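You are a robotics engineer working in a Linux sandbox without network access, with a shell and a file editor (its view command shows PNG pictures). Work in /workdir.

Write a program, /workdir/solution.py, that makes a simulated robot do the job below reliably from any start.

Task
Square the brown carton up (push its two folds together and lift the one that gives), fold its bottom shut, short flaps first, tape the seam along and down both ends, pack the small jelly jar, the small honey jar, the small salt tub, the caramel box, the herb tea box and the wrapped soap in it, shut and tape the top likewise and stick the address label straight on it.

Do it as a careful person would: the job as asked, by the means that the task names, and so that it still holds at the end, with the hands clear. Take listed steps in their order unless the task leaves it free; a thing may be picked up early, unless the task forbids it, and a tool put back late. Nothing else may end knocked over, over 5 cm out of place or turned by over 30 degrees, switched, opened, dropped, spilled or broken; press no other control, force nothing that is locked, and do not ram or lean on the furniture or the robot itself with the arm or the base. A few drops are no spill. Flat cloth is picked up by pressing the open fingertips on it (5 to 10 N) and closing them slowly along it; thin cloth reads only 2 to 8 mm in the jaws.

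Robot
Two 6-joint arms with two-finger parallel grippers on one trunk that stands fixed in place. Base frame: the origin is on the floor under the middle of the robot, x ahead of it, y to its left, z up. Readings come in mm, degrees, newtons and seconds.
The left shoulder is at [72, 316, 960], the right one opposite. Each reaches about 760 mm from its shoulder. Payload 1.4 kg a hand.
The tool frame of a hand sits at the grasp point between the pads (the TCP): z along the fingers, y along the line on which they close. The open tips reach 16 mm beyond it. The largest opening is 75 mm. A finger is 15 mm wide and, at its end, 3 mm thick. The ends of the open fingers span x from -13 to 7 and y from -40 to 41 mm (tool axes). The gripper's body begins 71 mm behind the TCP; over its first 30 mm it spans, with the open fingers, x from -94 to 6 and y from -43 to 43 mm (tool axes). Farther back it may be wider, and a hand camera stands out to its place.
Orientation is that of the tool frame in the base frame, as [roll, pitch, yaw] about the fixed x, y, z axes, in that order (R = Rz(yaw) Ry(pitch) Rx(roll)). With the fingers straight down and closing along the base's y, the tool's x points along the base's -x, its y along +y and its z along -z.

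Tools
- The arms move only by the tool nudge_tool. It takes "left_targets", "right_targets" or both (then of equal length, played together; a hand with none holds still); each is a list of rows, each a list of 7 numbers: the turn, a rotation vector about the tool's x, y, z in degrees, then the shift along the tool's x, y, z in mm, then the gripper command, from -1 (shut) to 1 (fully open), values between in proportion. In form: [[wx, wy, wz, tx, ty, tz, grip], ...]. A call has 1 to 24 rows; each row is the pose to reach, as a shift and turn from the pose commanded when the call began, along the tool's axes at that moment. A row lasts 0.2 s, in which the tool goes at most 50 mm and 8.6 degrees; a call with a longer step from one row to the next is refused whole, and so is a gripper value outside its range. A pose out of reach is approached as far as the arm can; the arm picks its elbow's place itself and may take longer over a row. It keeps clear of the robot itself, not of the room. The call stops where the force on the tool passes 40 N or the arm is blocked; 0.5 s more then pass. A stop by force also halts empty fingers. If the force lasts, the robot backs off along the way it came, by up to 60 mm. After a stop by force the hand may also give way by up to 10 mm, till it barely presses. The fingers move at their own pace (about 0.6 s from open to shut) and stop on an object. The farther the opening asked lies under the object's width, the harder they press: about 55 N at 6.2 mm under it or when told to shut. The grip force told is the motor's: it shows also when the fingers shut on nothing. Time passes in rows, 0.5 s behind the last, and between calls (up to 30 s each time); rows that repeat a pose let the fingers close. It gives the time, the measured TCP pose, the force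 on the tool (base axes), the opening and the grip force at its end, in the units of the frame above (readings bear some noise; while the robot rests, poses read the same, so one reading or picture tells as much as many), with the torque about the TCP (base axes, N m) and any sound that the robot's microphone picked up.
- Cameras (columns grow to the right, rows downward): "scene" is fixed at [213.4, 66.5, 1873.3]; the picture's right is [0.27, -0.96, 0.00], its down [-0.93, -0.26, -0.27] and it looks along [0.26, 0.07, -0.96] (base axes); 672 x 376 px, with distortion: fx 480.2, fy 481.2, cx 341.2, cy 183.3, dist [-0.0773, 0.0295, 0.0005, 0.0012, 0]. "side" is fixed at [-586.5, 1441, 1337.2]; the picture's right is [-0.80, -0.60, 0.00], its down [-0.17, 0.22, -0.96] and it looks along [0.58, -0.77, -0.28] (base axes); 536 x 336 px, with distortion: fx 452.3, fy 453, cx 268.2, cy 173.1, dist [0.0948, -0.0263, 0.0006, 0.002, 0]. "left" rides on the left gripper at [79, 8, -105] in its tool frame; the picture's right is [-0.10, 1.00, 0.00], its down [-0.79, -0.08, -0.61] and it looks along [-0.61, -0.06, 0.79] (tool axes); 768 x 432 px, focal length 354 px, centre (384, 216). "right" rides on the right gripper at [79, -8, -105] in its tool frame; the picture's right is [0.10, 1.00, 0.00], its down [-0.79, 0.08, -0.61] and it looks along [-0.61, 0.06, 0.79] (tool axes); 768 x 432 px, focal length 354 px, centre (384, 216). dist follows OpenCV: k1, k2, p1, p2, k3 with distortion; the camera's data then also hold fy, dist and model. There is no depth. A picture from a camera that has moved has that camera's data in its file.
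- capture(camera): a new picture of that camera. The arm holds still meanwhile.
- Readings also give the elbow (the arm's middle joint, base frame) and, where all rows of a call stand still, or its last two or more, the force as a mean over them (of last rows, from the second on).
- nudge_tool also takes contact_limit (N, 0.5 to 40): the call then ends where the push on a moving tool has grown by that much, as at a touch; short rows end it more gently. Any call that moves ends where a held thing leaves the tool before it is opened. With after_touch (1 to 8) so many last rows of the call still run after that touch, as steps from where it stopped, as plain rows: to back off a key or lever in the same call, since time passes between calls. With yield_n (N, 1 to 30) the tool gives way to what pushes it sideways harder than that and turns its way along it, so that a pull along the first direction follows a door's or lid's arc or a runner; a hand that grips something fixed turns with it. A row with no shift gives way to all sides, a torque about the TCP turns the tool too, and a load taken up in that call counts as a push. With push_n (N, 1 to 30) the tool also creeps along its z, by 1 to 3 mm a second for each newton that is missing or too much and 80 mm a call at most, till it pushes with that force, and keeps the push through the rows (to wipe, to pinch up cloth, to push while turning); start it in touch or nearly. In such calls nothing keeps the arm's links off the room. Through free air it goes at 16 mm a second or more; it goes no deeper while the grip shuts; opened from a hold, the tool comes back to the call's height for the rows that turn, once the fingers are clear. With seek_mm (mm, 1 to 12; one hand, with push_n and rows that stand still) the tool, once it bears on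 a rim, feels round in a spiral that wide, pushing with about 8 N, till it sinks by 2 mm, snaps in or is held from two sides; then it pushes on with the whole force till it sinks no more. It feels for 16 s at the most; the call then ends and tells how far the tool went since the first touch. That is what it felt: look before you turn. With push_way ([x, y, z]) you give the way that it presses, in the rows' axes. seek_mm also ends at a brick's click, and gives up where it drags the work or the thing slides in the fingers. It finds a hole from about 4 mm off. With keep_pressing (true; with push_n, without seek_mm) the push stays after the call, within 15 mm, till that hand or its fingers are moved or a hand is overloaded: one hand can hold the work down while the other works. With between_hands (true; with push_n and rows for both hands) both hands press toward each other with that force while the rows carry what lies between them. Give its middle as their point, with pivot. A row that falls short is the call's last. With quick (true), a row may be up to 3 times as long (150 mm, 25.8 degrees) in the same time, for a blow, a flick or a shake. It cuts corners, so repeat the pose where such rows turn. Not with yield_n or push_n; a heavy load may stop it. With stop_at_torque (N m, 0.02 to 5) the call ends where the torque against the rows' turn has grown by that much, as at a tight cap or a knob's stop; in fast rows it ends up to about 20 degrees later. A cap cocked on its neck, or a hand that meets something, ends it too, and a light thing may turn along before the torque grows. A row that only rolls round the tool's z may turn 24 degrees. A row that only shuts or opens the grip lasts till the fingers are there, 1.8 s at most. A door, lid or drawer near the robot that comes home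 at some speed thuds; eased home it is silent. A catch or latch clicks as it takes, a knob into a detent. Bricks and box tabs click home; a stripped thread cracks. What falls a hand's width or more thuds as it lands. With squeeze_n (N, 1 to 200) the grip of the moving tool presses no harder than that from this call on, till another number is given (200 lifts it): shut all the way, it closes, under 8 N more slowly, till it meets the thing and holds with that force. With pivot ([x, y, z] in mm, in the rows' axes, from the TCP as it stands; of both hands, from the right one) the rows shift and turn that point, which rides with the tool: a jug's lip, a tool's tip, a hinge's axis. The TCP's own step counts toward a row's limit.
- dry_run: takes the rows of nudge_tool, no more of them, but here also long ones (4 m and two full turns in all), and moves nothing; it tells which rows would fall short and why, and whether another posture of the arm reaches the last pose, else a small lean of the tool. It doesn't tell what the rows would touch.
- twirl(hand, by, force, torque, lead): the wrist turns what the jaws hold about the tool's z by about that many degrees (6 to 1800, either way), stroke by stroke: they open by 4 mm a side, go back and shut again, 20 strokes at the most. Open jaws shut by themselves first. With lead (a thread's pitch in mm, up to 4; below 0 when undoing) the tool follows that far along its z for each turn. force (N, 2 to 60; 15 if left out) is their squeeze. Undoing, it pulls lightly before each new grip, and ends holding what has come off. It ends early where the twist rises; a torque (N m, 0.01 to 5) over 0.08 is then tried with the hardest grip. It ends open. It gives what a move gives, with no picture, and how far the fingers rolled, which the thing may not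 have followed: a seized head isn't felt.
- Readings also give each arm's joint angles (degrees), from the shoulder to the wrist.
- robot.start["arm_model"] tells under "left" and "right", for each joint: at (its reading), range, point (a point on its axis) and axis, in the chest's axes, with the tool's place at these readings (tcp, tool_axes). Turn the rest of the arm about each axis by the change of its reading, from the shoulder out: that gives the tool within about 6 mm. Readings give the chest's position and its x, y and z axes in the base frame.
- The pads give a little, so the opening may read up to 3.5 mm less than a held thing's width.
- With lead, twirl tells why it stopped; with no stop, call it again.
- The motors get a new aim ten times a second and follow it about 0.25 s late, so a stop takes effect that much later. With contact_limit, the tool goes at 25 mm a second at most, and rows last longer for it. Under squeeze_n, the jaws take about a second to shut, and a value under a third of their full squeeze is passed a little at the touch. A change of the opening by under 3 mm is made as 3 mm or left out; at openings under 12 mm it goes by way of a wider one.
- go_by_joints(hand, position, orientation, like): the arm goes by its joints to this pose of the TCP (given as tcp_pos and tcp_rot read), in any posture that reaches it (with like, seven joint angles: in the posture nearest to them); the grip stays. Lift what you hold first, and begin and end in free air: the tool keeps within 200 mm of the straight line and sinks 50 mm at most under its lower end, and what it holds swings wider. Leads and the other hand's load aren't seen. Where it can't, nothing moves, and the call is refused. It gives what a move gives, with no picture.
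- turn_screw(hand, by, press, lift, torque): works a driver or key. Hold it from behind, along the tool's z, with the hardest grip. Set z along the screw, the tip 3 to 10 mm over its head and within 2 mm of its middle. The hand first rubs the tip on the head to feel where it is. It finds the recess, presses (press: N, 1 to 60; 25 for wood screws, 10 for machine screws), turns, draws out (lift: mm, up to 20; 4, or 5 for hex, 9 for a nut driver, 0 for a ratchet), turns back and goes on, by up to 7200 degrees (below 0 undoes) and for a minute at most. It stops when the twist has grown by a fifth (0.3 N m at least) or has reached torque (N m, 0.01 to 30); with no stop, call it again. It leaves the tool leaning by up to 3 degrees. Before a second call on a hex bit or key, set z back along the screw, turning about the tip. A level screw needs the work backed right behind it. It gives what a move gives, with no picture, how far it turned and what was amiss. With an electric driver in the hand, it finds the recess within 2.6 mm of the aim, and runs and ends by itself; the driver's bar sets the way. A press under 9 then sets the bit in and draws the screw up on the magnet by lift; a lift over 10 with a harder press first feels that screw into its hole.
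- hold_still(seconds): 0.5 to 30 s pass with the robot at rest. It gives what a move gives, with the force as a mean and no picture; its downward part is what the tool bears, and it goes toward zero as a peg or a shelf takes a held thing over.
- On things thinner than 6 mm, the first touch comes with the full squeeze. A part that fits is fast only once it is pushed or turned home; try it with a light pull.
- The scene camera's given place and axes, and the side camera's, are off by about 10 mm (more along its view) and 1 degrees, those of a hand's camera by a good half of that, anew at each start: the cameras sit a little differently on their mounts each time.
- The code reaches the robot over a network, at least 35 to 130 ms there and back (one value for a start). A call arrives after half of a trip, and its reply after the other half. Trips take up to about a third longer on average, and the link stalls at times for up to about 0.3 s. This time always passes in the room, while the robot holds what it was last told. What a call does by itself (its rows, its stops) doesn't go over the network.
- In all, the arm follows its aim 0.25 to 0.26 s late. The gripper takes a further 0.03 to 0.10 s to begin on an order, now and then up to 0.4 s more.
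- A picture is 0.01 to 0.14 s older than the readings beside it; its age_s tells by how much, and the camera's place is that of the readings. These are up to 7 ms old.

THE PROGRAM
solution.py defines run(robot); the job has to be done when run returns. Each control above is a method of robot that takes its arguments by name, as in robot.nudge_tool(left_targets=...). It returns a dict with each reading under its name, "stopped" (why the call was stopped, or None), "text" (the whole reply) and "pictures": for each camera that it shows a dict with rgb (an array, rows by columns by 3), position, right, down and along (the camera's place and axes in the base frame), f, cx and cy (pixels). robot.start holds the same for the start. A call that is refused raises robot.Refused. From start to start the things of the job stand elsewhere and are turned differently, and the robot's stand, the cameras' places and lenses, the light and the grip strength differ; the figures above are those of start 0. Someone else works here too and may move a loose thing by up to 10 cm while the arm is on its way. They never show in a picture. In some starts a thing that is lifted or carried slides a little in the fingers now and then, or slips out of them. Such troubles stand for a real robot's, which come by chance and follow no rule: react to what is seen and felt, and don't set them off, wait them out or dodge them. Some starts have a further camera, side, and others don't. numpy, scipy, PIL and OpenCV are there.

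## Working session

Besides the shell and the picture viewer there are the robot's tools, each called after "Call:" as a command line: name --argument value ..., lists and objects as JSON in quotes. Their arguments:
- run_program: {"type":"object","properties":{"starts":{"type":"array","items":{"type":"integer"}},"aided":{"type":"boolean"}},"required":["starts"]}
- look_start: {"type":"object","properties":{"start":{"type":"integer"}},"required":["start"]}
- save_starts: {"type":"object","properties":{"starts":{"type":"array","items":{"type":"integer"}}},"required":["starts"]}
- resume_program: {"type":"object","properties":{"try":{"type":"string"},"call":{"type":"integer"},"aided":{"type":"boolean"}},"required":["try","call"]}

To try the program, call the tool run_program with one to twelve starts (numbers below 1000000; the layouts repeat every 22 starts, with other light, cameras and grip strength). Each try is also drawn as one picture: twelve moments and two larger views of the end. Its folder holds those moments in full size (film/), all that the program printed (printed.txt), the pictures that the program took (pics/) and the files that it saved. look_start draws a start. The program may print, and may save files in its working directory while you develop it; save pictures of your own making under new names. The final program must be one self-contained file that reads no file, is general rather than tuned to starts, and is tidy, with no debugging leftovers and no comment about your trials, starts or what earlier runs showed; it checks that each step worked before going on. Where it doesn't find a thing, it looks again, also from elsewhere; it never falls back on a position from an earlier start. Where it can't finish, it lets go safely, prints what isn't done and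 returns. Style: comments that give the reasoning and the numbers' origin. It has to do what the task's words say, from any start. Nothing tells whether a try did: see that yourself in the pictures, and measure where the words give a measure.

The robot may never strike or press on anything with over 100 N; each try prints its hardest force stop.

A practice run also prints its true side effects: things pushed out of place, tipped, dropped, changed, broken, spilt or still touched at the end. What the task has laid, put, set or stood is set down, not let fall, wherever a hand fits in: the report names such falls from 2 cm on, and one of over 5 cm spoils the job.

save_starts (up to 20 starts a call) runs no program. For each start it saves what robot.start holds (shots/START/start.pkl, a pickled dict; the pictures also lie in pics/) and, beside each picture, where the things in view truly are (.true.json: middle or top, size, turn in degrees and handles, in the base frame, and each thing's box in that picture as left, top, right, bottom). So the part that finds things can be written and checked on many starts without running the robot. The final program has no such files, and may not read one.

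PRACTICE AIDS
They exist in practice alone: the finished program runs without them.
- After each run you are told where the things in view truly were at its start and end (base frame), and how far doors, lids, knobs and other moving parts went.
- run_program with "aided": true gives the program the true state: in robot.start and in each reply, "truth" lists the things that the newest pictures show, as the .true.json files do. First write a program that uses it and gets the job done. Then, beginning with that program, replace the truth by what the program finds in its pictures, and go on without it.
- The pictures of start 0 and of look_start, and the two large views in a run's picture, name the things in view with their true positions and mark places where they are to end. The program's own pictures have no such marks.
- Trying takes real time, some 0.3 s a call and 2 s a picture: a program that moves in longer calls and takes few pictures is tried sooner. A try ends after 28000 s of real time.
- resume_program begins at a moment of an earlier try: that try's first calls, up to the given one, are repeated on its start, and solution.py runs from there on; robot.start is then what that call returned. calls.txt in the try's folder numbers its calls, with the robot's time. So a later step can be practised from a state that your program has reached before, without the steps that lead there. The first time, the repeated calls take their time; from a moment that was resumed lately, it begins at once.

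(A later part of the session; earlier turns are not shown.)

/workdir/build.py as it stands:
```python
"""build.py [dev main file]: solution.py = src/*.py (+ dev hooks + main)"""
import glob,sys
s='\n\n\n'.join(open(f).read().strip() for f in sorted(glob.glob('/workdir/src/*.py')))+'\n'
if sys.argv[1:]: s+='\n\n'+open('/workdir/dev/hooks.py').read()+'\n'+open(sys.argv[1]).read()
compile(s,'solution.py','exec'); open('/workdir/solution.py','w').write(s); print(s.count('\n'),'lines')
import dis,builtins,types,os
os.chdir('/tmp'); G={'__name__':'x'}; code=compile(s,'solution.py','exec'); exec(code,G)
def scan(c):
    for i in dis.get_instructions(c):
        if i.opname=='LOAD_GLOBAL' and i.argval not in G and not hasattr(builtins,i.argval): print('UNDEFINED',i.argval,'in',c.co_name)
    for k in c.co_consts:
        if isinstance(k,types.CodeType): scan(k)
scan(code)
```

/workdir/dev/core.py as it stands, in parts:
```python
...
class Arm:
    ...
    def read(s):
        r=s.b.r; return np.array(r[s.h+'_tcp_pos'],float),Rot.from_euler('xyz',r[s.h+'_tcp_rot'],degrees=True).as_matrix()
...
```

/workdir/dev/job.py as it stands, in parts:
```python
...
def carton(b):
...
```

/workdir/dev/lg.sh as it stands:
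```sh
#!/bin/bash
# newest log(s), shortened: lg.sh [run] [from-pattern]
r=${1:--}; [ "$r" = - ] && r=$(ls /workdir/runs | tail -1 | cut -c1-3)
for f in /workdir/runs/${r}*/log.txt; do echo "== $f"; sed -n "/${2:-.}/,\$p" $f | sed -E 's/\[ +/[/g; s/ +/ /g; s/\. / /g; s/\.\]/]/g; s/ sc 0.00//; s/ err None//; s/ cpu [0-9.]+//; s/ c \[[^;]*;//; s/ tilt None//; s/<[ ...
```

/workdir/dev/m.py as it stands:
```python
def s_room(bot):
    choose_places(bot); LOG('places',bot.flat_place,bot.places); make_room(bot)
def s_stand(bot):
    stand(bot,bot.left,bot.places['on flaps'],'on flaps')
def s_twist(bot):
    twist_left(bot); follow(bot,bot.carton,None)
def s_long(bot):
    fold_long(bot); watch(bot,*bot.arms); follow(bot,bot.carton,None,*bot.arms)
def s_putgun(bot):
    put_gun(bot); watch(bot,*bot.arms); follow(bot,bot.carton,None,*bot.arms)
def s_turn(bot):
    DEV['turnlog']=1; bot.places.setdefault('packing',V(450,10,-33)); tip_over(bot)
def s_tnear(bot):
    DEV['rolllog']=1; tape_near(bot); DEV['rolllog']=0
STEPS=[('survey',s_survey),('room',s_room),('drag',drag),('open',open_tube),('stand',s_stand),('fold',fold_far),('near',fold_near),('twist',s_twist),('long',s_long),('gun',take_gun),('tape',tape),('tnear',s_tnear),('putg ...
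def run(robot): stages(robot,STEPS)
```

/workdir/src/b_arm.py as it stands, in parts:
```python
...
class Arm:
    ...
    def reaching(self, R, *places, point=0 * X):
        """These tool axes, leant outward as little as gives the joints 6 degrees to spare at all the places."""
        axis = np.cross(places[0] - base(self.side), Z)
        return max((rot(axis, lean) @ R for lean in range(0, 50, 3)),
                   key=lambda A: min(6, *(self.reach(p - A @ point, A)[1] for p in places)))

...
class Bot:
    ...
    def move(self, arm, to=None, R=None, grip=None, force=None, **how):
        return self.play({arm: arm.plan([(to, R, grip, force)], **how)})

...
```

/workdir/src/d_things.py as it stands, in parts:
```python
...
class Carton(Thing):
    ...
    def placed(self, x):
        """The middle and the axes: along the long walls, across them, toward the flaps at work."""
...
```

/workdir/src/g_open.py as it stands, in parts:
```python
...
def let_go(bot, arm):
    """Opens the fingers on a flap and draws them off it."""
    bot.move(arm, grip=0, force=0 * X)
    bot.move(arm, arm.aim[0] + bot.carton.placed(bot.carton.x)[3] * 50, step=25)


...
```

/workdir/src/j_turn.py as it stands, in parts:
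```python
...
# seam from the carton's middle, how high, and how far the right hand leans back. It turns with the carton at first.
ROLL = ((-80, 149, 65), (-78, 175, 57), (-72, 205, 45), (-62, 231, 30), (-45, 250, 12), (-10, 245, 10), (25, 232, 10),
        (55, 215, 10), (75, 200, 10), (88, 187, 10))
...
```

```bash
cd /workdir; cat src/a_geom.py src/e_survey.py; cat dev/off.py; cat /tmp/t6.py
```

```text
import re

import cv2
import numpy as np
from scipy.spatial.transform import Rotation

# =====================================================================================
# Geometry. Lengths are in mm, angles in degrees, forces in N, all in the base frame.
# =====================================================================================
X, Y, Z = np.eye(3)
LEVEL = np.array([1.0, 1.0, 0.0])
TABLE = 720.0  # height of the packing table


class Failed(Exception):
    """A step could not be done or did not take."""


def V(*a):
    return np.array(a, float)


def norm(v):
    return np.linalg.norm(v, axis=-1)


def unit(v):
    return np.asarray(v, float) / norm(v)[..., None]


def cosd(a):
    return np.cos(np.radians(a))


def sind(a):
    return np.sin(np.radians(a))


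def wrap(a, period=360):
    return (a + period / 2) % period - period / 2


def heading(v):
    return np.degrees(np.arctan2(v[..., 1], v[..., 0]))


def toward(az):
    return np.stack([cosd(az), sind(az), 0 * np.asarray(az, float)], -1)


def rv(x):
    return Rotation.from_rotvec(np.radians(x)).as_matrix()


def rot(axis, deg):
    return rv(unit(axis) * deg)


def rotvec(R):
    return np.degrees(Rotation.from_matrix(R).as_rotvec())


def frame(z, y):
    """Tool axes with the fingers along z, closing as nearly along y as can be."""
    z = unit(z)
    y = unit(y - z * (y @ z))
    return np.c_[np.cross(y, z), y, z]


def tool(fwd=0, side=0, spin=0, yaw=0):
    """Fingers down, spun about themselves, then tips leant left, then ahead, then all yawed."""
    return rot(Z, yaw) @ rot(Y, -fwd) @ rot(X, side) @ rot(Z, spin) @ frame(-Z, Y)


def leaning(tilt, az, camera):
    """Fingers `tilt` off the vertical with their tips toward heading az, the camera toward the other heading."""
    z = toward(az) * sind(tilt) - Z * cosd(tilt)
    return frame(z, np.cross(z, toward(camera) + Z * (toward(camera) @ z) / cosd(tilt)))


def block(middle, half, axes=np.eye(3)):
    return np.asarray(middle, float), np.asarray(half, float), axes


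def block_distance(points, box):
    d = abs((points - box[0]) @ box[2]) - box[1]
    return norm(np.maximum(d, 0)) + np.minimum(d.max(-1), 0)


def distance(points, blocks):
    return np.min([block_distance(points, box) for box in blocks], 0)


def corners(box):
    signs = np.array([(i, j, k) for i in (-1, 1) for j in (-1, 1) for k in (-1, 1)])
    return box[0] + (signs * box[1]) @ box[2].T


def drum(middle, radius, z0, z1):
    ring = toward(np.arange(0, 360, 18)) * radius + middle * LEVEL
    return np.r_[ring + Z * z0, ring + Z * z1]


# =====================================================================================
# The arms. Link lengths and joint ranges are those of robot.start["arm_model"].
# `side` is -1 for the left arm and +1 for the right one, which is its mirror image.
# =====================================================================================
SHOULDER, UPPER, FORE, WRIST, FORE_BEND = 20.0, 264.0, 252.2, 74.0, 13.77
TCP = V(44, 0, 166.3)  # from the wrist's centre, in tool axes
Q_LO, Q_HI = V(-148, -88, 2, -88, 2, -118), V(173, 118, 175, 88, 178, 118)
TIP = V(-3, 0, 16)  # the end of the shut fingers


def base(side):
    return V(60, -300 * side, 960)


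def forward(side, q):
    """TCP, tool axes and the skeleton for joint angles q[..., 6]."""
    u = toward(side * q[..., 0])
    n = np.cross(Z, u)

    def ray(elevation):
        return cosd(elevation)[..., None] * u + sind(elevation)[..., None] * Z

    e = 90 - q[..., 1]
    S = base(side) + SHOULDER * u
    E = S + UPPER * ray(e)
    P = E + FORE * ray(e - q[..., 2] + FORE_BEND)
    d = ray(e - q[..., 2] - q[..., 3])
    W = P + WRIST * d
    x5 = np.cross(n, d)
    a5, a6 = side * (q[..., 4:5] - 90), side * q[..., 5:6]
    y5, z = n * cosd(a5) + d * sind(a5), d * cosd(a5) - n * sind(a5)
    R = np.stack([x5 * cosd(a6) + y5 * sind(a6), y5 * cosd(a6) - x5 * sind(a6), z], -1)
    return W + R @ TCP, R, (S, E, P, W, n, x5)


def inverse(side, p, R):
    """Joint angles (elbow up) and their margin to the nearest limit, below 0 if out of reach."""
    def dot(a, b):
        return (a * b).sum(-1)

    w = p - R @ TCP - base(side)
    az = heading(w)
    u = toward(az)
    n, z = np.cross(Z, u), R[..., 2]
    e = np.degrees(np.arctan2(z[..., 2], dot(z, u)))
    e = np.where(e > 90, e - 360, e)
    d = cosd(e)[..., None] * u + sind(e)[..., None] * Z
    x5 = np.cross(n, d)
    a5 = np.degrees(np.arctan2(-dot(n, z), dot(d, z)))
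    a6 = np.degrees(np.arctan2(-dot(x5, R[..., 1]), dot(x5, R[..., 0])))
    r, h = dot(w, u) - SHOULDER - WRIST * cosd(e), w[..., 2] - WRIST * sind(e)
    span = np.hypot(r, h)
    bend = np.degrees(np.arccos(np.clip((span ** 2 - UPPER ** 2 - FORE ** 2) / (2 * UPPER * FORE), -1, 1)))
    e1 = np.degrees(np.arctan2(h, r) + np.arctan2(FORE * sind(bend), UPPER + FORE * cosd(bend)))
    q = np.stack([side * az, 90 - e1, bend + FORE_BEND, wrap(e1 - bend - FORE_BEND - e),
                  90 + side * a5, side * a6], -1)
    # A nearly straight elbow may flip over, so the last 20 degrees count as out of reach.
    elbow = bend - 20 - np.maximum(0, span - UPPER - FORE)
    return q, np.minimum(np.minimum(q - Q_LO, Q_HI - q).min(-1), elbow)


def joint_axes(side, q):
    p, R, (S, E, P, W, n, x5) = forward(side, q)
    return np.array([side * Z, n, n, n, side * x5, side * R[:, 2]]), np.array([base(side), S, E, P, W, W]), p, R


def lever(side, q, point):
    """Joint torques (N m) per newton at a point given in tool axes: 6 x 3."""
    axes, origins, p, R = joint_axes(side, q)
    return np.cross(axes, (p + R @ point - origins) / 1000)


def own_weight(side, q):
    """Joint torques from the links' weight. The masses are rough: only the pattern matters."""
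    axes, o, _, R = joint_axes(side, q)
    torque = np.zeros(6)
    for kg, middle, k in ((1.2, (o[1] + o[2]) / 2, 2), (1.0, (o[2] + o[3]) / 2, 3),
                          (0.5, (o[3] + o[4]) / 2, 4), (0.8, o[4] + R @ V(10, 0, 60), 6)):
        torque[:k] += np.cross(axes[:k], (middle - o[:k]) / 1000) @ (-9.81 * kg * Z)
    return torque


FINGER_ENDS = [0, 1, 2, 9, 10, 11]  # the balls of hand_balls that are meant to touch things
HAND_BALLS = 24


def hand_balls(side, gap):
    """Balls (x, y, z, radius) that cover the fingers, their flared roots, the body and the camera."""
    g, balls = gap / 2, []
    for k in (1, -1):
        balls += [(-3, k * (g + 2), 10, 5), (-5, k * (g + 4), -3, 8), (-8, k * (g + 7), -20, 12),
                  (-25, k * (g + 8), -35, 13), (-8, k * (g + 12), -47, 15), (-42, k * (g + 12), -54, 15),
                  (-76, k * (g + 12), -56, 15), (-14, k * 25, -72, 20), (-74, k * 25, -72, 20)]
    balls += [(-44, 0, -100, 32), (-44, 0, -135, 32), (-44, 0, -166, 34),
              (82, -8 * side, -108, 20), (10, 0, -135, 8), (45, 0, -128, 8)]
    return np.array(balls, float)


def arm_balls(side, q, gap, held=None):
    """Middles and radii of balls that cover the hand, the links and what the hand holds."""
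    p, R, (S, E, P, W, _, x5) = forward(side, q)
    own = hand_balls(side, gap) if held is None else np.r_[hand_balls(side, gap), held]
    links = [W - 70 * x5, (W + P) / 2 - 30 * x5] + [P + (E - P) * t for t in (0, .2, .4, .6, .8, 1)] \
        + [E + (S - E) * t for t in (.2, .4, .6)]
    middles = np.concatenate([p[..., None, :] + np.einsum('...ij,kj->...ki', R, own[:, :3]),
                              np.stack(links, -2)], -2)
    return middles, np.r_[own[:, 3], 40, 38, 38, 36, 36, 36, 42, 52, 42, 36, 36]


# =====================================================================================
# Looking round. The hands take pictures of the flat carton from very different postures:
# as it must come out at one place in all of them, they tell each arm's errors.
# =====================================================================================
# Postures of the right hand, which the left one takes mirrored: TCP, then lean ahead, lean aside, spin, yaw.
REST = (240, -330, 990, 5, 0, 0, 0)
NEAR, FAR = (310, -350, 975, -6, 0, 0, -8), (400, -320, 960, 5, 10, -35, 0)
WIDE, WIDE_FAR = (310, -500, 990, 0, 0, 0, -35), (420, -480, 980, 10, 0, -20, -20)  # the left side has no fence
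SIDEWAYS, AHEAD, ROLLED = (350, -290, 935, 0, 40, 30, 0), (290, -300, 980, 40, -10, 20, 0), (340, -300, 950, 40, 20, 100, 0)
ACROSS, OVER, BEYOND = (350, -30, 910, 30, 40, -30, 0), (330, -40, 920, 20, -20, 30, 0), (490, -40, 950, 40, 10, 90, 0)
WATCH = (300, -240, 1000, 25, 0, 0, 48)  # shows the middle of the table and doesn't hide it from above
ROUND = ((WIDE, NEAR), (WIDE_FAR, FAR), (SIDEWAYS, ACROSS), (ROLLED, OVER), (ROLLED, BEYOND), (AHEAD, ROLLED),
         (OVER, ROLLED), (BEYOND, AHEAD), (ACROSS, SIDEWAYS), (NEAR, REST))


def posture(arm, numbers):
    x, y, z, ahead, aside, spin, yaw = numbers
    return V(x, y * arm.side, z), tool(ahead, aside * arm.side, spin * arm.side, yaw * arm.side)


def rest(bot, *arms, grip=None):
    """Takes the hands out of the way of the work and of the scene camera."""
    for arm in arms or bot.arms:
        if norm(arm.aim[0] - posture(arm, REST)[0]) > 5:
            bot.go(arm, *posture(arm, REST), grip)


def look_round(bot):
    views = []
    for pair in ((REST, REST),) + ROUND:
        moved = [arm for arm, new in zip(bot.arms, pair) if norm(arm.aim[0] - posture(arm, new)[0]) > 5]
        bot.move_both(*[(*posture(arm, new), 1) for arm, new in zip(bot.arms, pair)], by_joints=True)
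        views += [bot.look(arm) for arm in moved + [None] * (not views)]
    return views


def calibrate(bot, views, things, reaches):
    fit(views, things, bot.things, reaches, calibrate=True)
    for view in views:
        view.place()


def survey(bot, views):
    for arm in bot.arms:
        find_mount(arm, [v for v in views if v.arm is arm])
    for view in views:
        view.place()
    bot.carton = Sheet()
    poses, score = search(views[:5], bot.carton.probes(), np.arange(250, 720, 12), np.arange(-350, 400, 12), Sheet.yaws)
    if score.max() < 0.25:
        raise Failed('the flat carton is not to be seen')
    bot.carton.x = poses[score.argmax()]
    bot.things = [bot.carton]
    calibrate(bot, views, bot.things, (40, 30, 20, 12))
    calibrate(bot, views, bot.things, (8, 5, 3))
    bot.board, bot.gun, bot.label, bot.items = Board(), Gun(), Label(), [Item(name) for name in GOODS]
    for thing in [bot.board, bot.gun, bot.label] + bot.items:
        locate(views, thing, bot.things)
        bot.things.append(thing)
    calibrate(bot, views, [t for t in bot.things if t is not bot.board and t.x is not None], (4, 3, 3))
    bot.fence = find_fence(views)
    bot.room.append(block((600, bot.fence - 100, 1000), (900, 100, 1000)))
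    for thing in bot.things:
        if thing.x is None and thing is not bot.board:
            look_for(bot, thing, views, bot.arms)
    bot.gun_home = None
    # The table reaches at least as near to the robot as what lies on it.
    bot.edge = min(corners(bot.carton.blocks()[0])[:, 0].min() + 15, min(item.p[0] for item in bot.items) - 30)


def watch(bot, *arms):
    """Takes the hands to where they see the work."""
    for arm in arms:
        if norm(arm.aim[0] - posture(arm, WATCH)[0]) > 5:
            bot.go(arm, *posture(arm, WATCH), 1)


def look_for(bot, thing, views, arms):
    """Searches the whole table for a thing, with more and more pictures from these arms."""
    for pair in ((WATCH, WATCH), (WIDE, NEAR), (WIDE_FAR, FAR), (SIDEWAYS, ACROSS)):
        for arm in arms:
            bot.go(arm, *posture(arm, pair[arm is bot.right]), 1)
        views = views + [bot.look(camera) for camera in (None, *arms)]
        if locate(views, thing, bot.things):
            return
    raise Failed(f'the {thing.name} is not to be seen')


def follow(bot, thing, *cameras):
    """Finds a thing afresh, as it may have been moved, and tells how far.

    A camera is an arm, or None for the scene. If the arms had to go and look for it, the answer is infinite.
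    """
    before = thing.x
    views = [bot.look(camera) for camera in cameras]
    if not thing.confirm(views, bot.things, before[:3]) or thing.support < thing.enough[0] + 0.12:
        thing.x = before
        views += [bot.look(camera) for camera in (None, *bot.arms) if camera not in cameras]
        if not locate(views, thing, bot.things, before):
            look_for(bot, thing, [], [arm for arm in cameras if arm])
            return np.inf
    return norm(thing.x[:2] - before[:2])


def hover(bot, thing, poses, grip, point=0 * X, also=()):
    """Takes hands to their poses(), which depend on where the thing is, and looks from there until it has stayed put."""
    for _ in range(4):
        for arm, pose in poses().items():
            bot.go(arm, *pose, grip, point=point)
        if follow(bot, thing, None, *poses(), *also) < 20:
            return
    raise Failed(f'the {thing.name} does not stay in its place')
"""offline harness"""
import glob,pickle,sys,os,time,json
exec('\n'.join(open(f).read() for f in sorted(glob.glob('/workdir/src/*.py'))+['/workdir/dev/hooks.py']))
sys.path.insert(0,'/workdir'); from mont import mont
class Fake: pass
def blank():
    r=Fake(); r.start=pickle.load(open('/workdir/shots/17/start.pkl','rb')); return Bot(r)
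def folder(run,s): return f'/workdir/runs/{int(run):03d}_start{s}'
def state(run,s,ck):
    b=blank(); load(b,f'{folder(run,s)}/ck_{ck}.pkl'); return b
def pictures(run,s,pick=lambda L:True,raw=False,b=None):
    """views as the program had them; raw: without calibration"""
    d=folder(run,s); b=b or blank(); views=[]; T={}
    Ls=pickle.load(open(d+'/pics.pkl','rb')); files=sorted(glob.glob(d+'/pics/*.png'))[-len(Ls):]
    for L,file in zip(Ls,files):
        assert L['cam'] in file
        if not pick(L): continue
        b.reading=L['r']
        for a in b.arms:
            a.__dict__.update({k:v for k,v in L['arms'][a.name].items() if k!='error'})
            if not raw: a.error[:]=L['arms'][a.name]['error']; a.recalibrate()
        if not raw: b.scene_error[:]=L['scene_error']
        v=View(dict(L['pic'],rgb=cv2.imread(file)[:,:,::-1].copy()),b,getattr(b,L['cam'],None)); v.L=L; views.append(v)
        T.update({t['name']:t for t in L['r'].get('truth',[])})
    return b,views,T
def draw(v,things,others=()):
    im=np.clip(v.rgb*120,0,255).astype(np.uint8)[:,:,::-1].copy(); im[v.hidden>0]=im[v.hidden>0]//2+V(60,0,0).astype(np.uint8)
    for t in things:
        if t.x is None: continue
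        rows,h=outline(v,t,others)
        if len(rows):
            o,d=find_edges(v.map(t.colour),h,rows,3)
            for r,o,d in zip(rows,o,d): cv2.circle(im,tuple(np.rint(r[3:5]).astype(int).tolist()),1,(0,255,0) if d>.2 and abs(o)<2 else (0,0,255),-1)
    return im[::-1,::-1].copy() if v.arm else im
class Sim:
    """ideal stand-in: arms go where told; for catching bugs and clearances"""
    def __init__(s,b): s.b=b; s.t=0
    def reading(s):
        r=dict(s.b.reading); r.update(clock=s.t,stopped=None,text='')
        for a in s.b.arms:
            p,R,_=forward(a.side,a.goal); r[a.name+'_tcp_pos']=p; r[a.name+'_tcp_rot']=Rotation.from_matrix(R).as_euler('xyz',degrees=True)
            g=(a.grip+1)*37.5; r[a.name+'_finger_gap']=g if g>1 else s.width(a)
        return r
    def width(s,a):
        p,R=a.aim
        if a.held is not None and len(a.held)==1: return s.w
        if a.side==1 and (a.held is not None or norm(s.b.gun.p-p)<70): return 23
        for t in s.b.items:
            if norm(t.p+Z*45-p)<35: s.w=width_in(t,R)-1; return s.w
        return 3 if DEV.get('flap',1) else 0
    def nudge_tool(s,**k): s.t+=.5+.2*len(k.get('left_targets') or k['right_targets']); return s.reading()
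    def go_by_joints(s,**k): return s.reading()
    def hold_still(s,seconds): s.t+=seconds; return s.reading()
def dry(b,*fs,verbose=0):
    global follow,st,gt,LOG
    b.robot=Sim(b); b.reading=b.robot.reading(); st=gt=lambda *a:None
    def follow(bot,t,*c):
        if isinstance(t,Sheet) and DEV.get('dragged'): t.x=bot.flat_place.copy()
        return 0
    out=[]; mins={}
    def play(self,plans,**kw):
        n=max(map(len,plans.values())); Q={a:np.array([r[0] for r in pl+pl[-1:]*(n-len(pl))]) for a,pl in plans.items()}
        for a,pl in plans.items():
            q=Q[a]; M=np.minimum(q-Q_LO,Q_HI-q); M[:,2]=np.minimum(M[:,2],q[:,2]-FORE_BEND-20); m=M.min(); j=M.min(0).argmin()+1
            mid,rad=a.balls(q,(pl[-1][1]+1)*37.5); o=self.other(a); om,orad=o.balls(Q.get(o,o.goal[None]))
            D={'table':mid[...,2]-TABLE,'mount':block_distance(mid,self.room[0]),'fence':block_distance(mid,self.room[1]),'arm':(norm(mid[:,:,None]-om[:,None])-orad).min(-1)}
            for t in self.things:
                if t is self.carton and not DEV.get('carton') or t is self.gun and norm(t.p-a.aim[0])<190 or isinstance(t,Item) and norm(t.p-a.aim[0])<170 and abs(a.aim[1][2,1])<.05 and (a.grip>-1 or a.held is not None): continue
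                D[t.name[:5]]=distance(mid,t.blocks())
            c=(99,'')
            for k,d in D.items():
                d=d-rad; d[:,FINGER_ENDS]=99
                if k=='table' and a.held is not None: d[:,HAND_BALLS:HAND_BALLS+len(a.held)]=99
                c=min(c,(d.min(),f'{k}{d.min(0).argmin()}'))
            who=_who(); k=who.split('<')[-1] if who.startswith(('go<','lift<')) else who.split('<')[0]; k=k+a.name[0].upper()
            e=mins.get(k,((99,0),(99,''))); mins[k]=min(e[0],(m,j)),min(e[1],c)
            if who.startswith('drag') and len(pl)>15: DEV['dragged']=1
        return _p(self,plans,**kw)
    Bot.play=play; LOG=print if verbose else (lambda *a:None); DEV['dragged']=0
    try:
        for f in fs: f(b)
    except Failed as e: print('FAILED',e)
    print(f't{b.robot.t:.0f}',' '.join(f'{k}:'+f'J{j}={m:.0f} '*int(m<4)+f'{w}={c:.0f}'*int(c<3) for k,((m,j),(c,w)) in mins.items() if m<4 or c<3))
exec(open('/workdir/dev/off.py').read())
b=state(76,1,'turn'); b.places['packing']=V(450,10,-33); DEV['carton']=1
print(backing_axes(b).T.round(2).tolist())
dry(b,tip_over,set_upright)
```

```bash
cd /workdir; python3 - <<'E'
import re
s=open('src/j_turn.py').read()
s=s.replace("ROLL = ((-80, 149, 65), (-78, 175, 57),","ROLL = ((-80, 149, 58), (-78, 175, 54),")
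open('src/j_turn.py','w').write(s)
s=open('src/g_open.py').read()
s=s.replace("""    bot.move(arm, arm.aim[0] + bot.carton.placed(bot.carton.x)[3] * 50, step=25)""","""    clear = arm.aim[0] + bot.carton.placed(bot.carton.x)[3] * 50
    bot.move(arm, clear, arm.reaching(arm.aim[1], clear), step=25)""")
open('src/g_open.py','w').write(s)
E
export OMP_NUM_THREADS=1 OPENBLAS_NUM_THREADS=1; python3 /tmp/t6.py; python3 build.py dev/m.py
```

```text
[[-0.59, 0.0, -0.81], [0.56, 0.72, -0.41], [0.58, -0.69, -0.42]]
t47 tip_overR:mount21=-8 pinchR:mount21=-5 standR:carto8=-20
2262 lines
```

Call:
resume_program --try "072_start1" --call 300 --aided true

```text
start 1: the program ran to its end; ended at 475 s after 58 calls; force stops 0; side effects: none; picture: runs/084_start1/film.png
truly, at the start (base frame, mm): brown carton middle [539.0, -40.0, 722.0], turned -100.0 degrees; small jelly jar middle [438.0, 242.0, 751.0], turned -137.0 degrees; brown carton inside top [495.0, -32.0, 798.0], turned -100.0 degrees; small honey jar middle [545.0, 364.0, 751.0], turned -42.0 degrees; small salt tub middle [525.0, 496.0, 750.0], turned 70.0 degrees; caramel box middle [377.0, -52.0, 750.0], turned -107.0 degrees; herb tea box middle [419.0, -373.0, 752.0], turned -89.0 degrees; wrapped soap middle [419.0, -461.0, 737.0], turned -116.0 degrees; address label middle [659.0, 353.0, 795.0], turned -99.0 degrees; brown carton back bottom flap middle [427.0, -173.0, 731.0], turned to 0.0 degrees (shut 90.0, open 0.0); brown carton right bottom flap middle [425.0, -208.0, 724.0], turned to -0.0 degrees (shut 90.0, open 0.0); brown carton front bottom flap middle [452.0, -25.0, 722.0], turned to 0.0 degrees (shut 90.0, open 0.0); brown carton left bottom flap middle [461.0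, 9.0, 728.0], turned to 0.0 degrees (shut 90.0, open 0.0); brown carton back wall middle [514.0, -188.0, 731.0], turned to 178.0 degrees (shut 90.0, open 0.0); brown carton left wall middle [545.0, -5.0, 728.0], turned to 2.0 degrees (shut 90.0, open 0.0); brown carton back top flap middle [602.0, -203.0, 731.0], turned to 0.0 degrees (shut 90.0, open 0.0)
truly, at the end (base frame, mm): brown carton middle [408.0, -59.0, 772.0], turned 147.0 degrees; small jelly jar middle [439.0, 286.0, 751.0], turned -137.0 degrees; brown carton inside top [450.0, 6.0, 728.0], turned 147.0 degrees; small honey jar middle [545.0, 364.0, 751.0], turned -42.0 degrees; small salt tub middle [525.0, 496.0, 750.0], turned 70.0 degrees; caramel box middle [525.0, -397.0, 750.0], turned -106.0 degrees; herb tea box middle [419.0, -373.0, 752.0], turned -89.0 degrees; wrapped soap middle [419.0, -461.0, 737.0], turned -116.0 degrees; address label middle [659.0, 353.0, 795.0], turned -99.0 degrees; brown carton right top flap middle [353.0, 68.0, 857.0], turned to 1.3 degrees (shut 90.0, open 0.0); brown carton front top flap middle [408.0, -59.0, 861.0], turned to -0.2 degrees (shut 90.0, open 0.0); brown carton back top flap middle [485.0, 73.0, 861.0], turned to 0.9 degrees (shut 90.0, open 0.0); brown carton right wall middle [353.0, 68.0, 772.0], turned to 87.5 degrees (shut 90.0, open 0.0); brown carton back wall middle [486.0, 74.0, 772.0], turned to 92.5 degrees (shut 90.0, open 0.0); brown carton left top flap middle [541.0, -53.0, 857.0], turned to 0.3 degrees (shut 90.0, open 0.0); brown carton right bottom flap middle [386.0, 49.0, 726.0], turned to 89.9 degrees (shut 90.0, open 0.0)
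truly, parts that move: brown carton back bottom flap turns from 90 (shut) to 0 (open) degrees: 0 at the start, 0 to 90.3 on the way, 90.3 at the end; brown carton right bottom flap turns from 90 (shut) to 0 (open) degrees: -0 at the start, -0 to 90 on the way, 89.9 at the end; brown carton front bottom flap turns from 90 (shut) to 0 (open) degrees: 0 at the start, 0 to 90.3 on the way, 90.2 at the end; brown carton left bottom flap turns from 90 (shut) to 0 (open) degrees: 0 at the start, 0 to 90 on the way, 90 at the end; brown carton back wall turns from 90 (shut) to 0 (open) degrees: 178 at the start, 92.5 to 178 on the way, 92.5 at the end; brown carton left wall turns from 90 (shut) to 0 (open) degrees: 2 at the start, 2 to 87.5 on the way, 87.5 at the end; brown carton back top flap turns from 90 (shut) to 0 (open) degrees: 0 at the start, 0 to 1.6 on the way, 0.9 at the end; brown carton front top flap turns from 90 (shut) to 0 (open) degrees: 0.4 at the start, -1.8 to 2.2 on the way, -0.2 at the end
DONE 474
```

```bash
cd /workdir; dev/lg.sh
```

```text
== /workdir/runs/084_start1/log.txt
restored /workdir/runs/083_start1/ck_turn.key
CKPT turn call 300 t 418
#301 t420 go | l [451 113 876] e[0 -1 1] f[0.5 -0.6 -0.7] g0
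#302 t424 go | r [341 -42 884] e[0 0 2] f[-1.2 -0.6 1.3] g75 CLEAR-8
 saw carton [463 -17 -30 86 86 87 85 90] moved 6 sup 0.60/187 sc 0.39 cin [459, -18, 891] yaw -29.0; bb=90 fb=90 lb=90 bt=2 lt=0 bw=92 lw=88
[-80, 149, 58, 10, 0] L [-1 87 4] R [-1 -90 -0] wall [79 -79 -23] -3
[-80, 149, 58, -1, 0] L [-1 77 4] R [-1 -79 -1] wall [78 -77 -23] 0
[-80, 149, 58, 0, 2] L [-2 77 3] R [-1 -79 -1] wall [78 -77 -23] -1
[-80, 149, 58, 0, 6] L [-2 78 3] R [-1 -80 -2] wall [78 -77 -23] -1
[-78, 175, 54, 0, 6] L [-1 78 3] R [-2 -81 -3] wall [73 -78 -34] 9
[-72, 205, 45, 0, 6] L [-0 77 4] R [-2 -82 -4] wall [65 -79 -48] 21
[-62, 231, 30, 0, 6] L [0 77 4] R [-2 -81 -1] wall [53 -79 -60] 34
[-45, 250, 12, 0, 6] L [-1 77 6] R [-2 -81 -4] wall [8 -77 -85] 67
[-10, 245, 10, 0, 6] L [-1 76 6] R [-1 -81 -4] wall [7 -78 -85] 68
[25, 232, 10, 0, 6] L [-2 75 8] R [-2 -82 -4] wall [5 -78 -86] 67
[55, 215, 10, 0, 6] L [-0 76 11] R [-1 -80 -2] wall [-6 -76 -85] 
[75, 200, 10, 0, 6] L [-1 76 10] R [-1 -80 -2] wall [-16 -77 -84] 
[88, 187, 10, 0, 6] L [2 78 17] R [1 -78 8] wall [-20 -75 -73] 
[88, 187, 10, 0, 2] L [3 77 13] R [1 -78 5] wall [-21 -76 -74] 
[88, 190, 10, 0] L [2 78 8] R [1 -80 1] wall [-21 -76 -77] 
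[88, 207, 20, 25] L [-1 104 8] R [1 -107 -3] wall [-21 -76 -94] 
#338 t449 go | l [305 233 986] e[-1 0 0] f[0.2 0.2 -0.9] g75
#339 t452 go | r [306 -234 988] e[0 -1 1] f[-0 -0.3 -0.6] g75
 saw carton [523 -46 -30 93 2 -1 4 -1] moved 5 sup 0.74/307 cin [558, -71, 837] yaw 61.0; bb=90 fb=90 lb=90 bt=1 ft=-0 lt=0 bw=92 lw=88
CKPT right call 342 t 452
#343 t457 go | r [343 -37 945] e[-3 -2 -2] f[0.5 0 0.5] g45
 saw carton [522 -48 -30 91 2 2 4 -0] moved 2 sup 0.63/228 cin [558, -71, 837] yaw 61.0; fb=90 lb=90 bt=1 ft=-0 lt=0 rt=1 lw=88
#347 t459 seize_flap | r [357 -41 830] e[0 1 1] f[0.4 0.8 0.6] g45
#348 t460 seize_flap | r [392 -63 818] e[-1 0 0] f[1.4 -0.7 0.1] g45
#349 t461 seize_flap | r [396 -62 818] e[2 1 -1] f[-1.1 -1.6 -0.3] g3
#350 t466 stand | r [394 -46 890] e[-1 0 2] f[-0 -0.3 0.8] g3
#351 t467 stand | r [394 -48 876] e[-1 -1 1] f[-0 0.5 -1 ] g3
#352 t468 stand | r [393 -48 876] e[-1 0 0] f[0.2 0.2 0.1] g3
#353 t470 let_go | r [393 -48 876] e[-1 0 0] f[0.3 0.1 0.2] g38
#354 t471 let_go | r [394 -47 924] e[-1 0 -2] f[0.3 -0.7 2.6] g38
#355 t474 go | r [306 -233 988] e[0 0 1] f[0.7 0.4 -1.3] g75
 saw carton [449 10 -32 93 3 3 5 -0] moved 1 sup 0.88/379 cin [450, 6, 728] yaw 147.0; rb=90 bt=1 ft=-0 lt=0 rt=1 bw=92 rw=88
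CKPT end call 358 t 474
```

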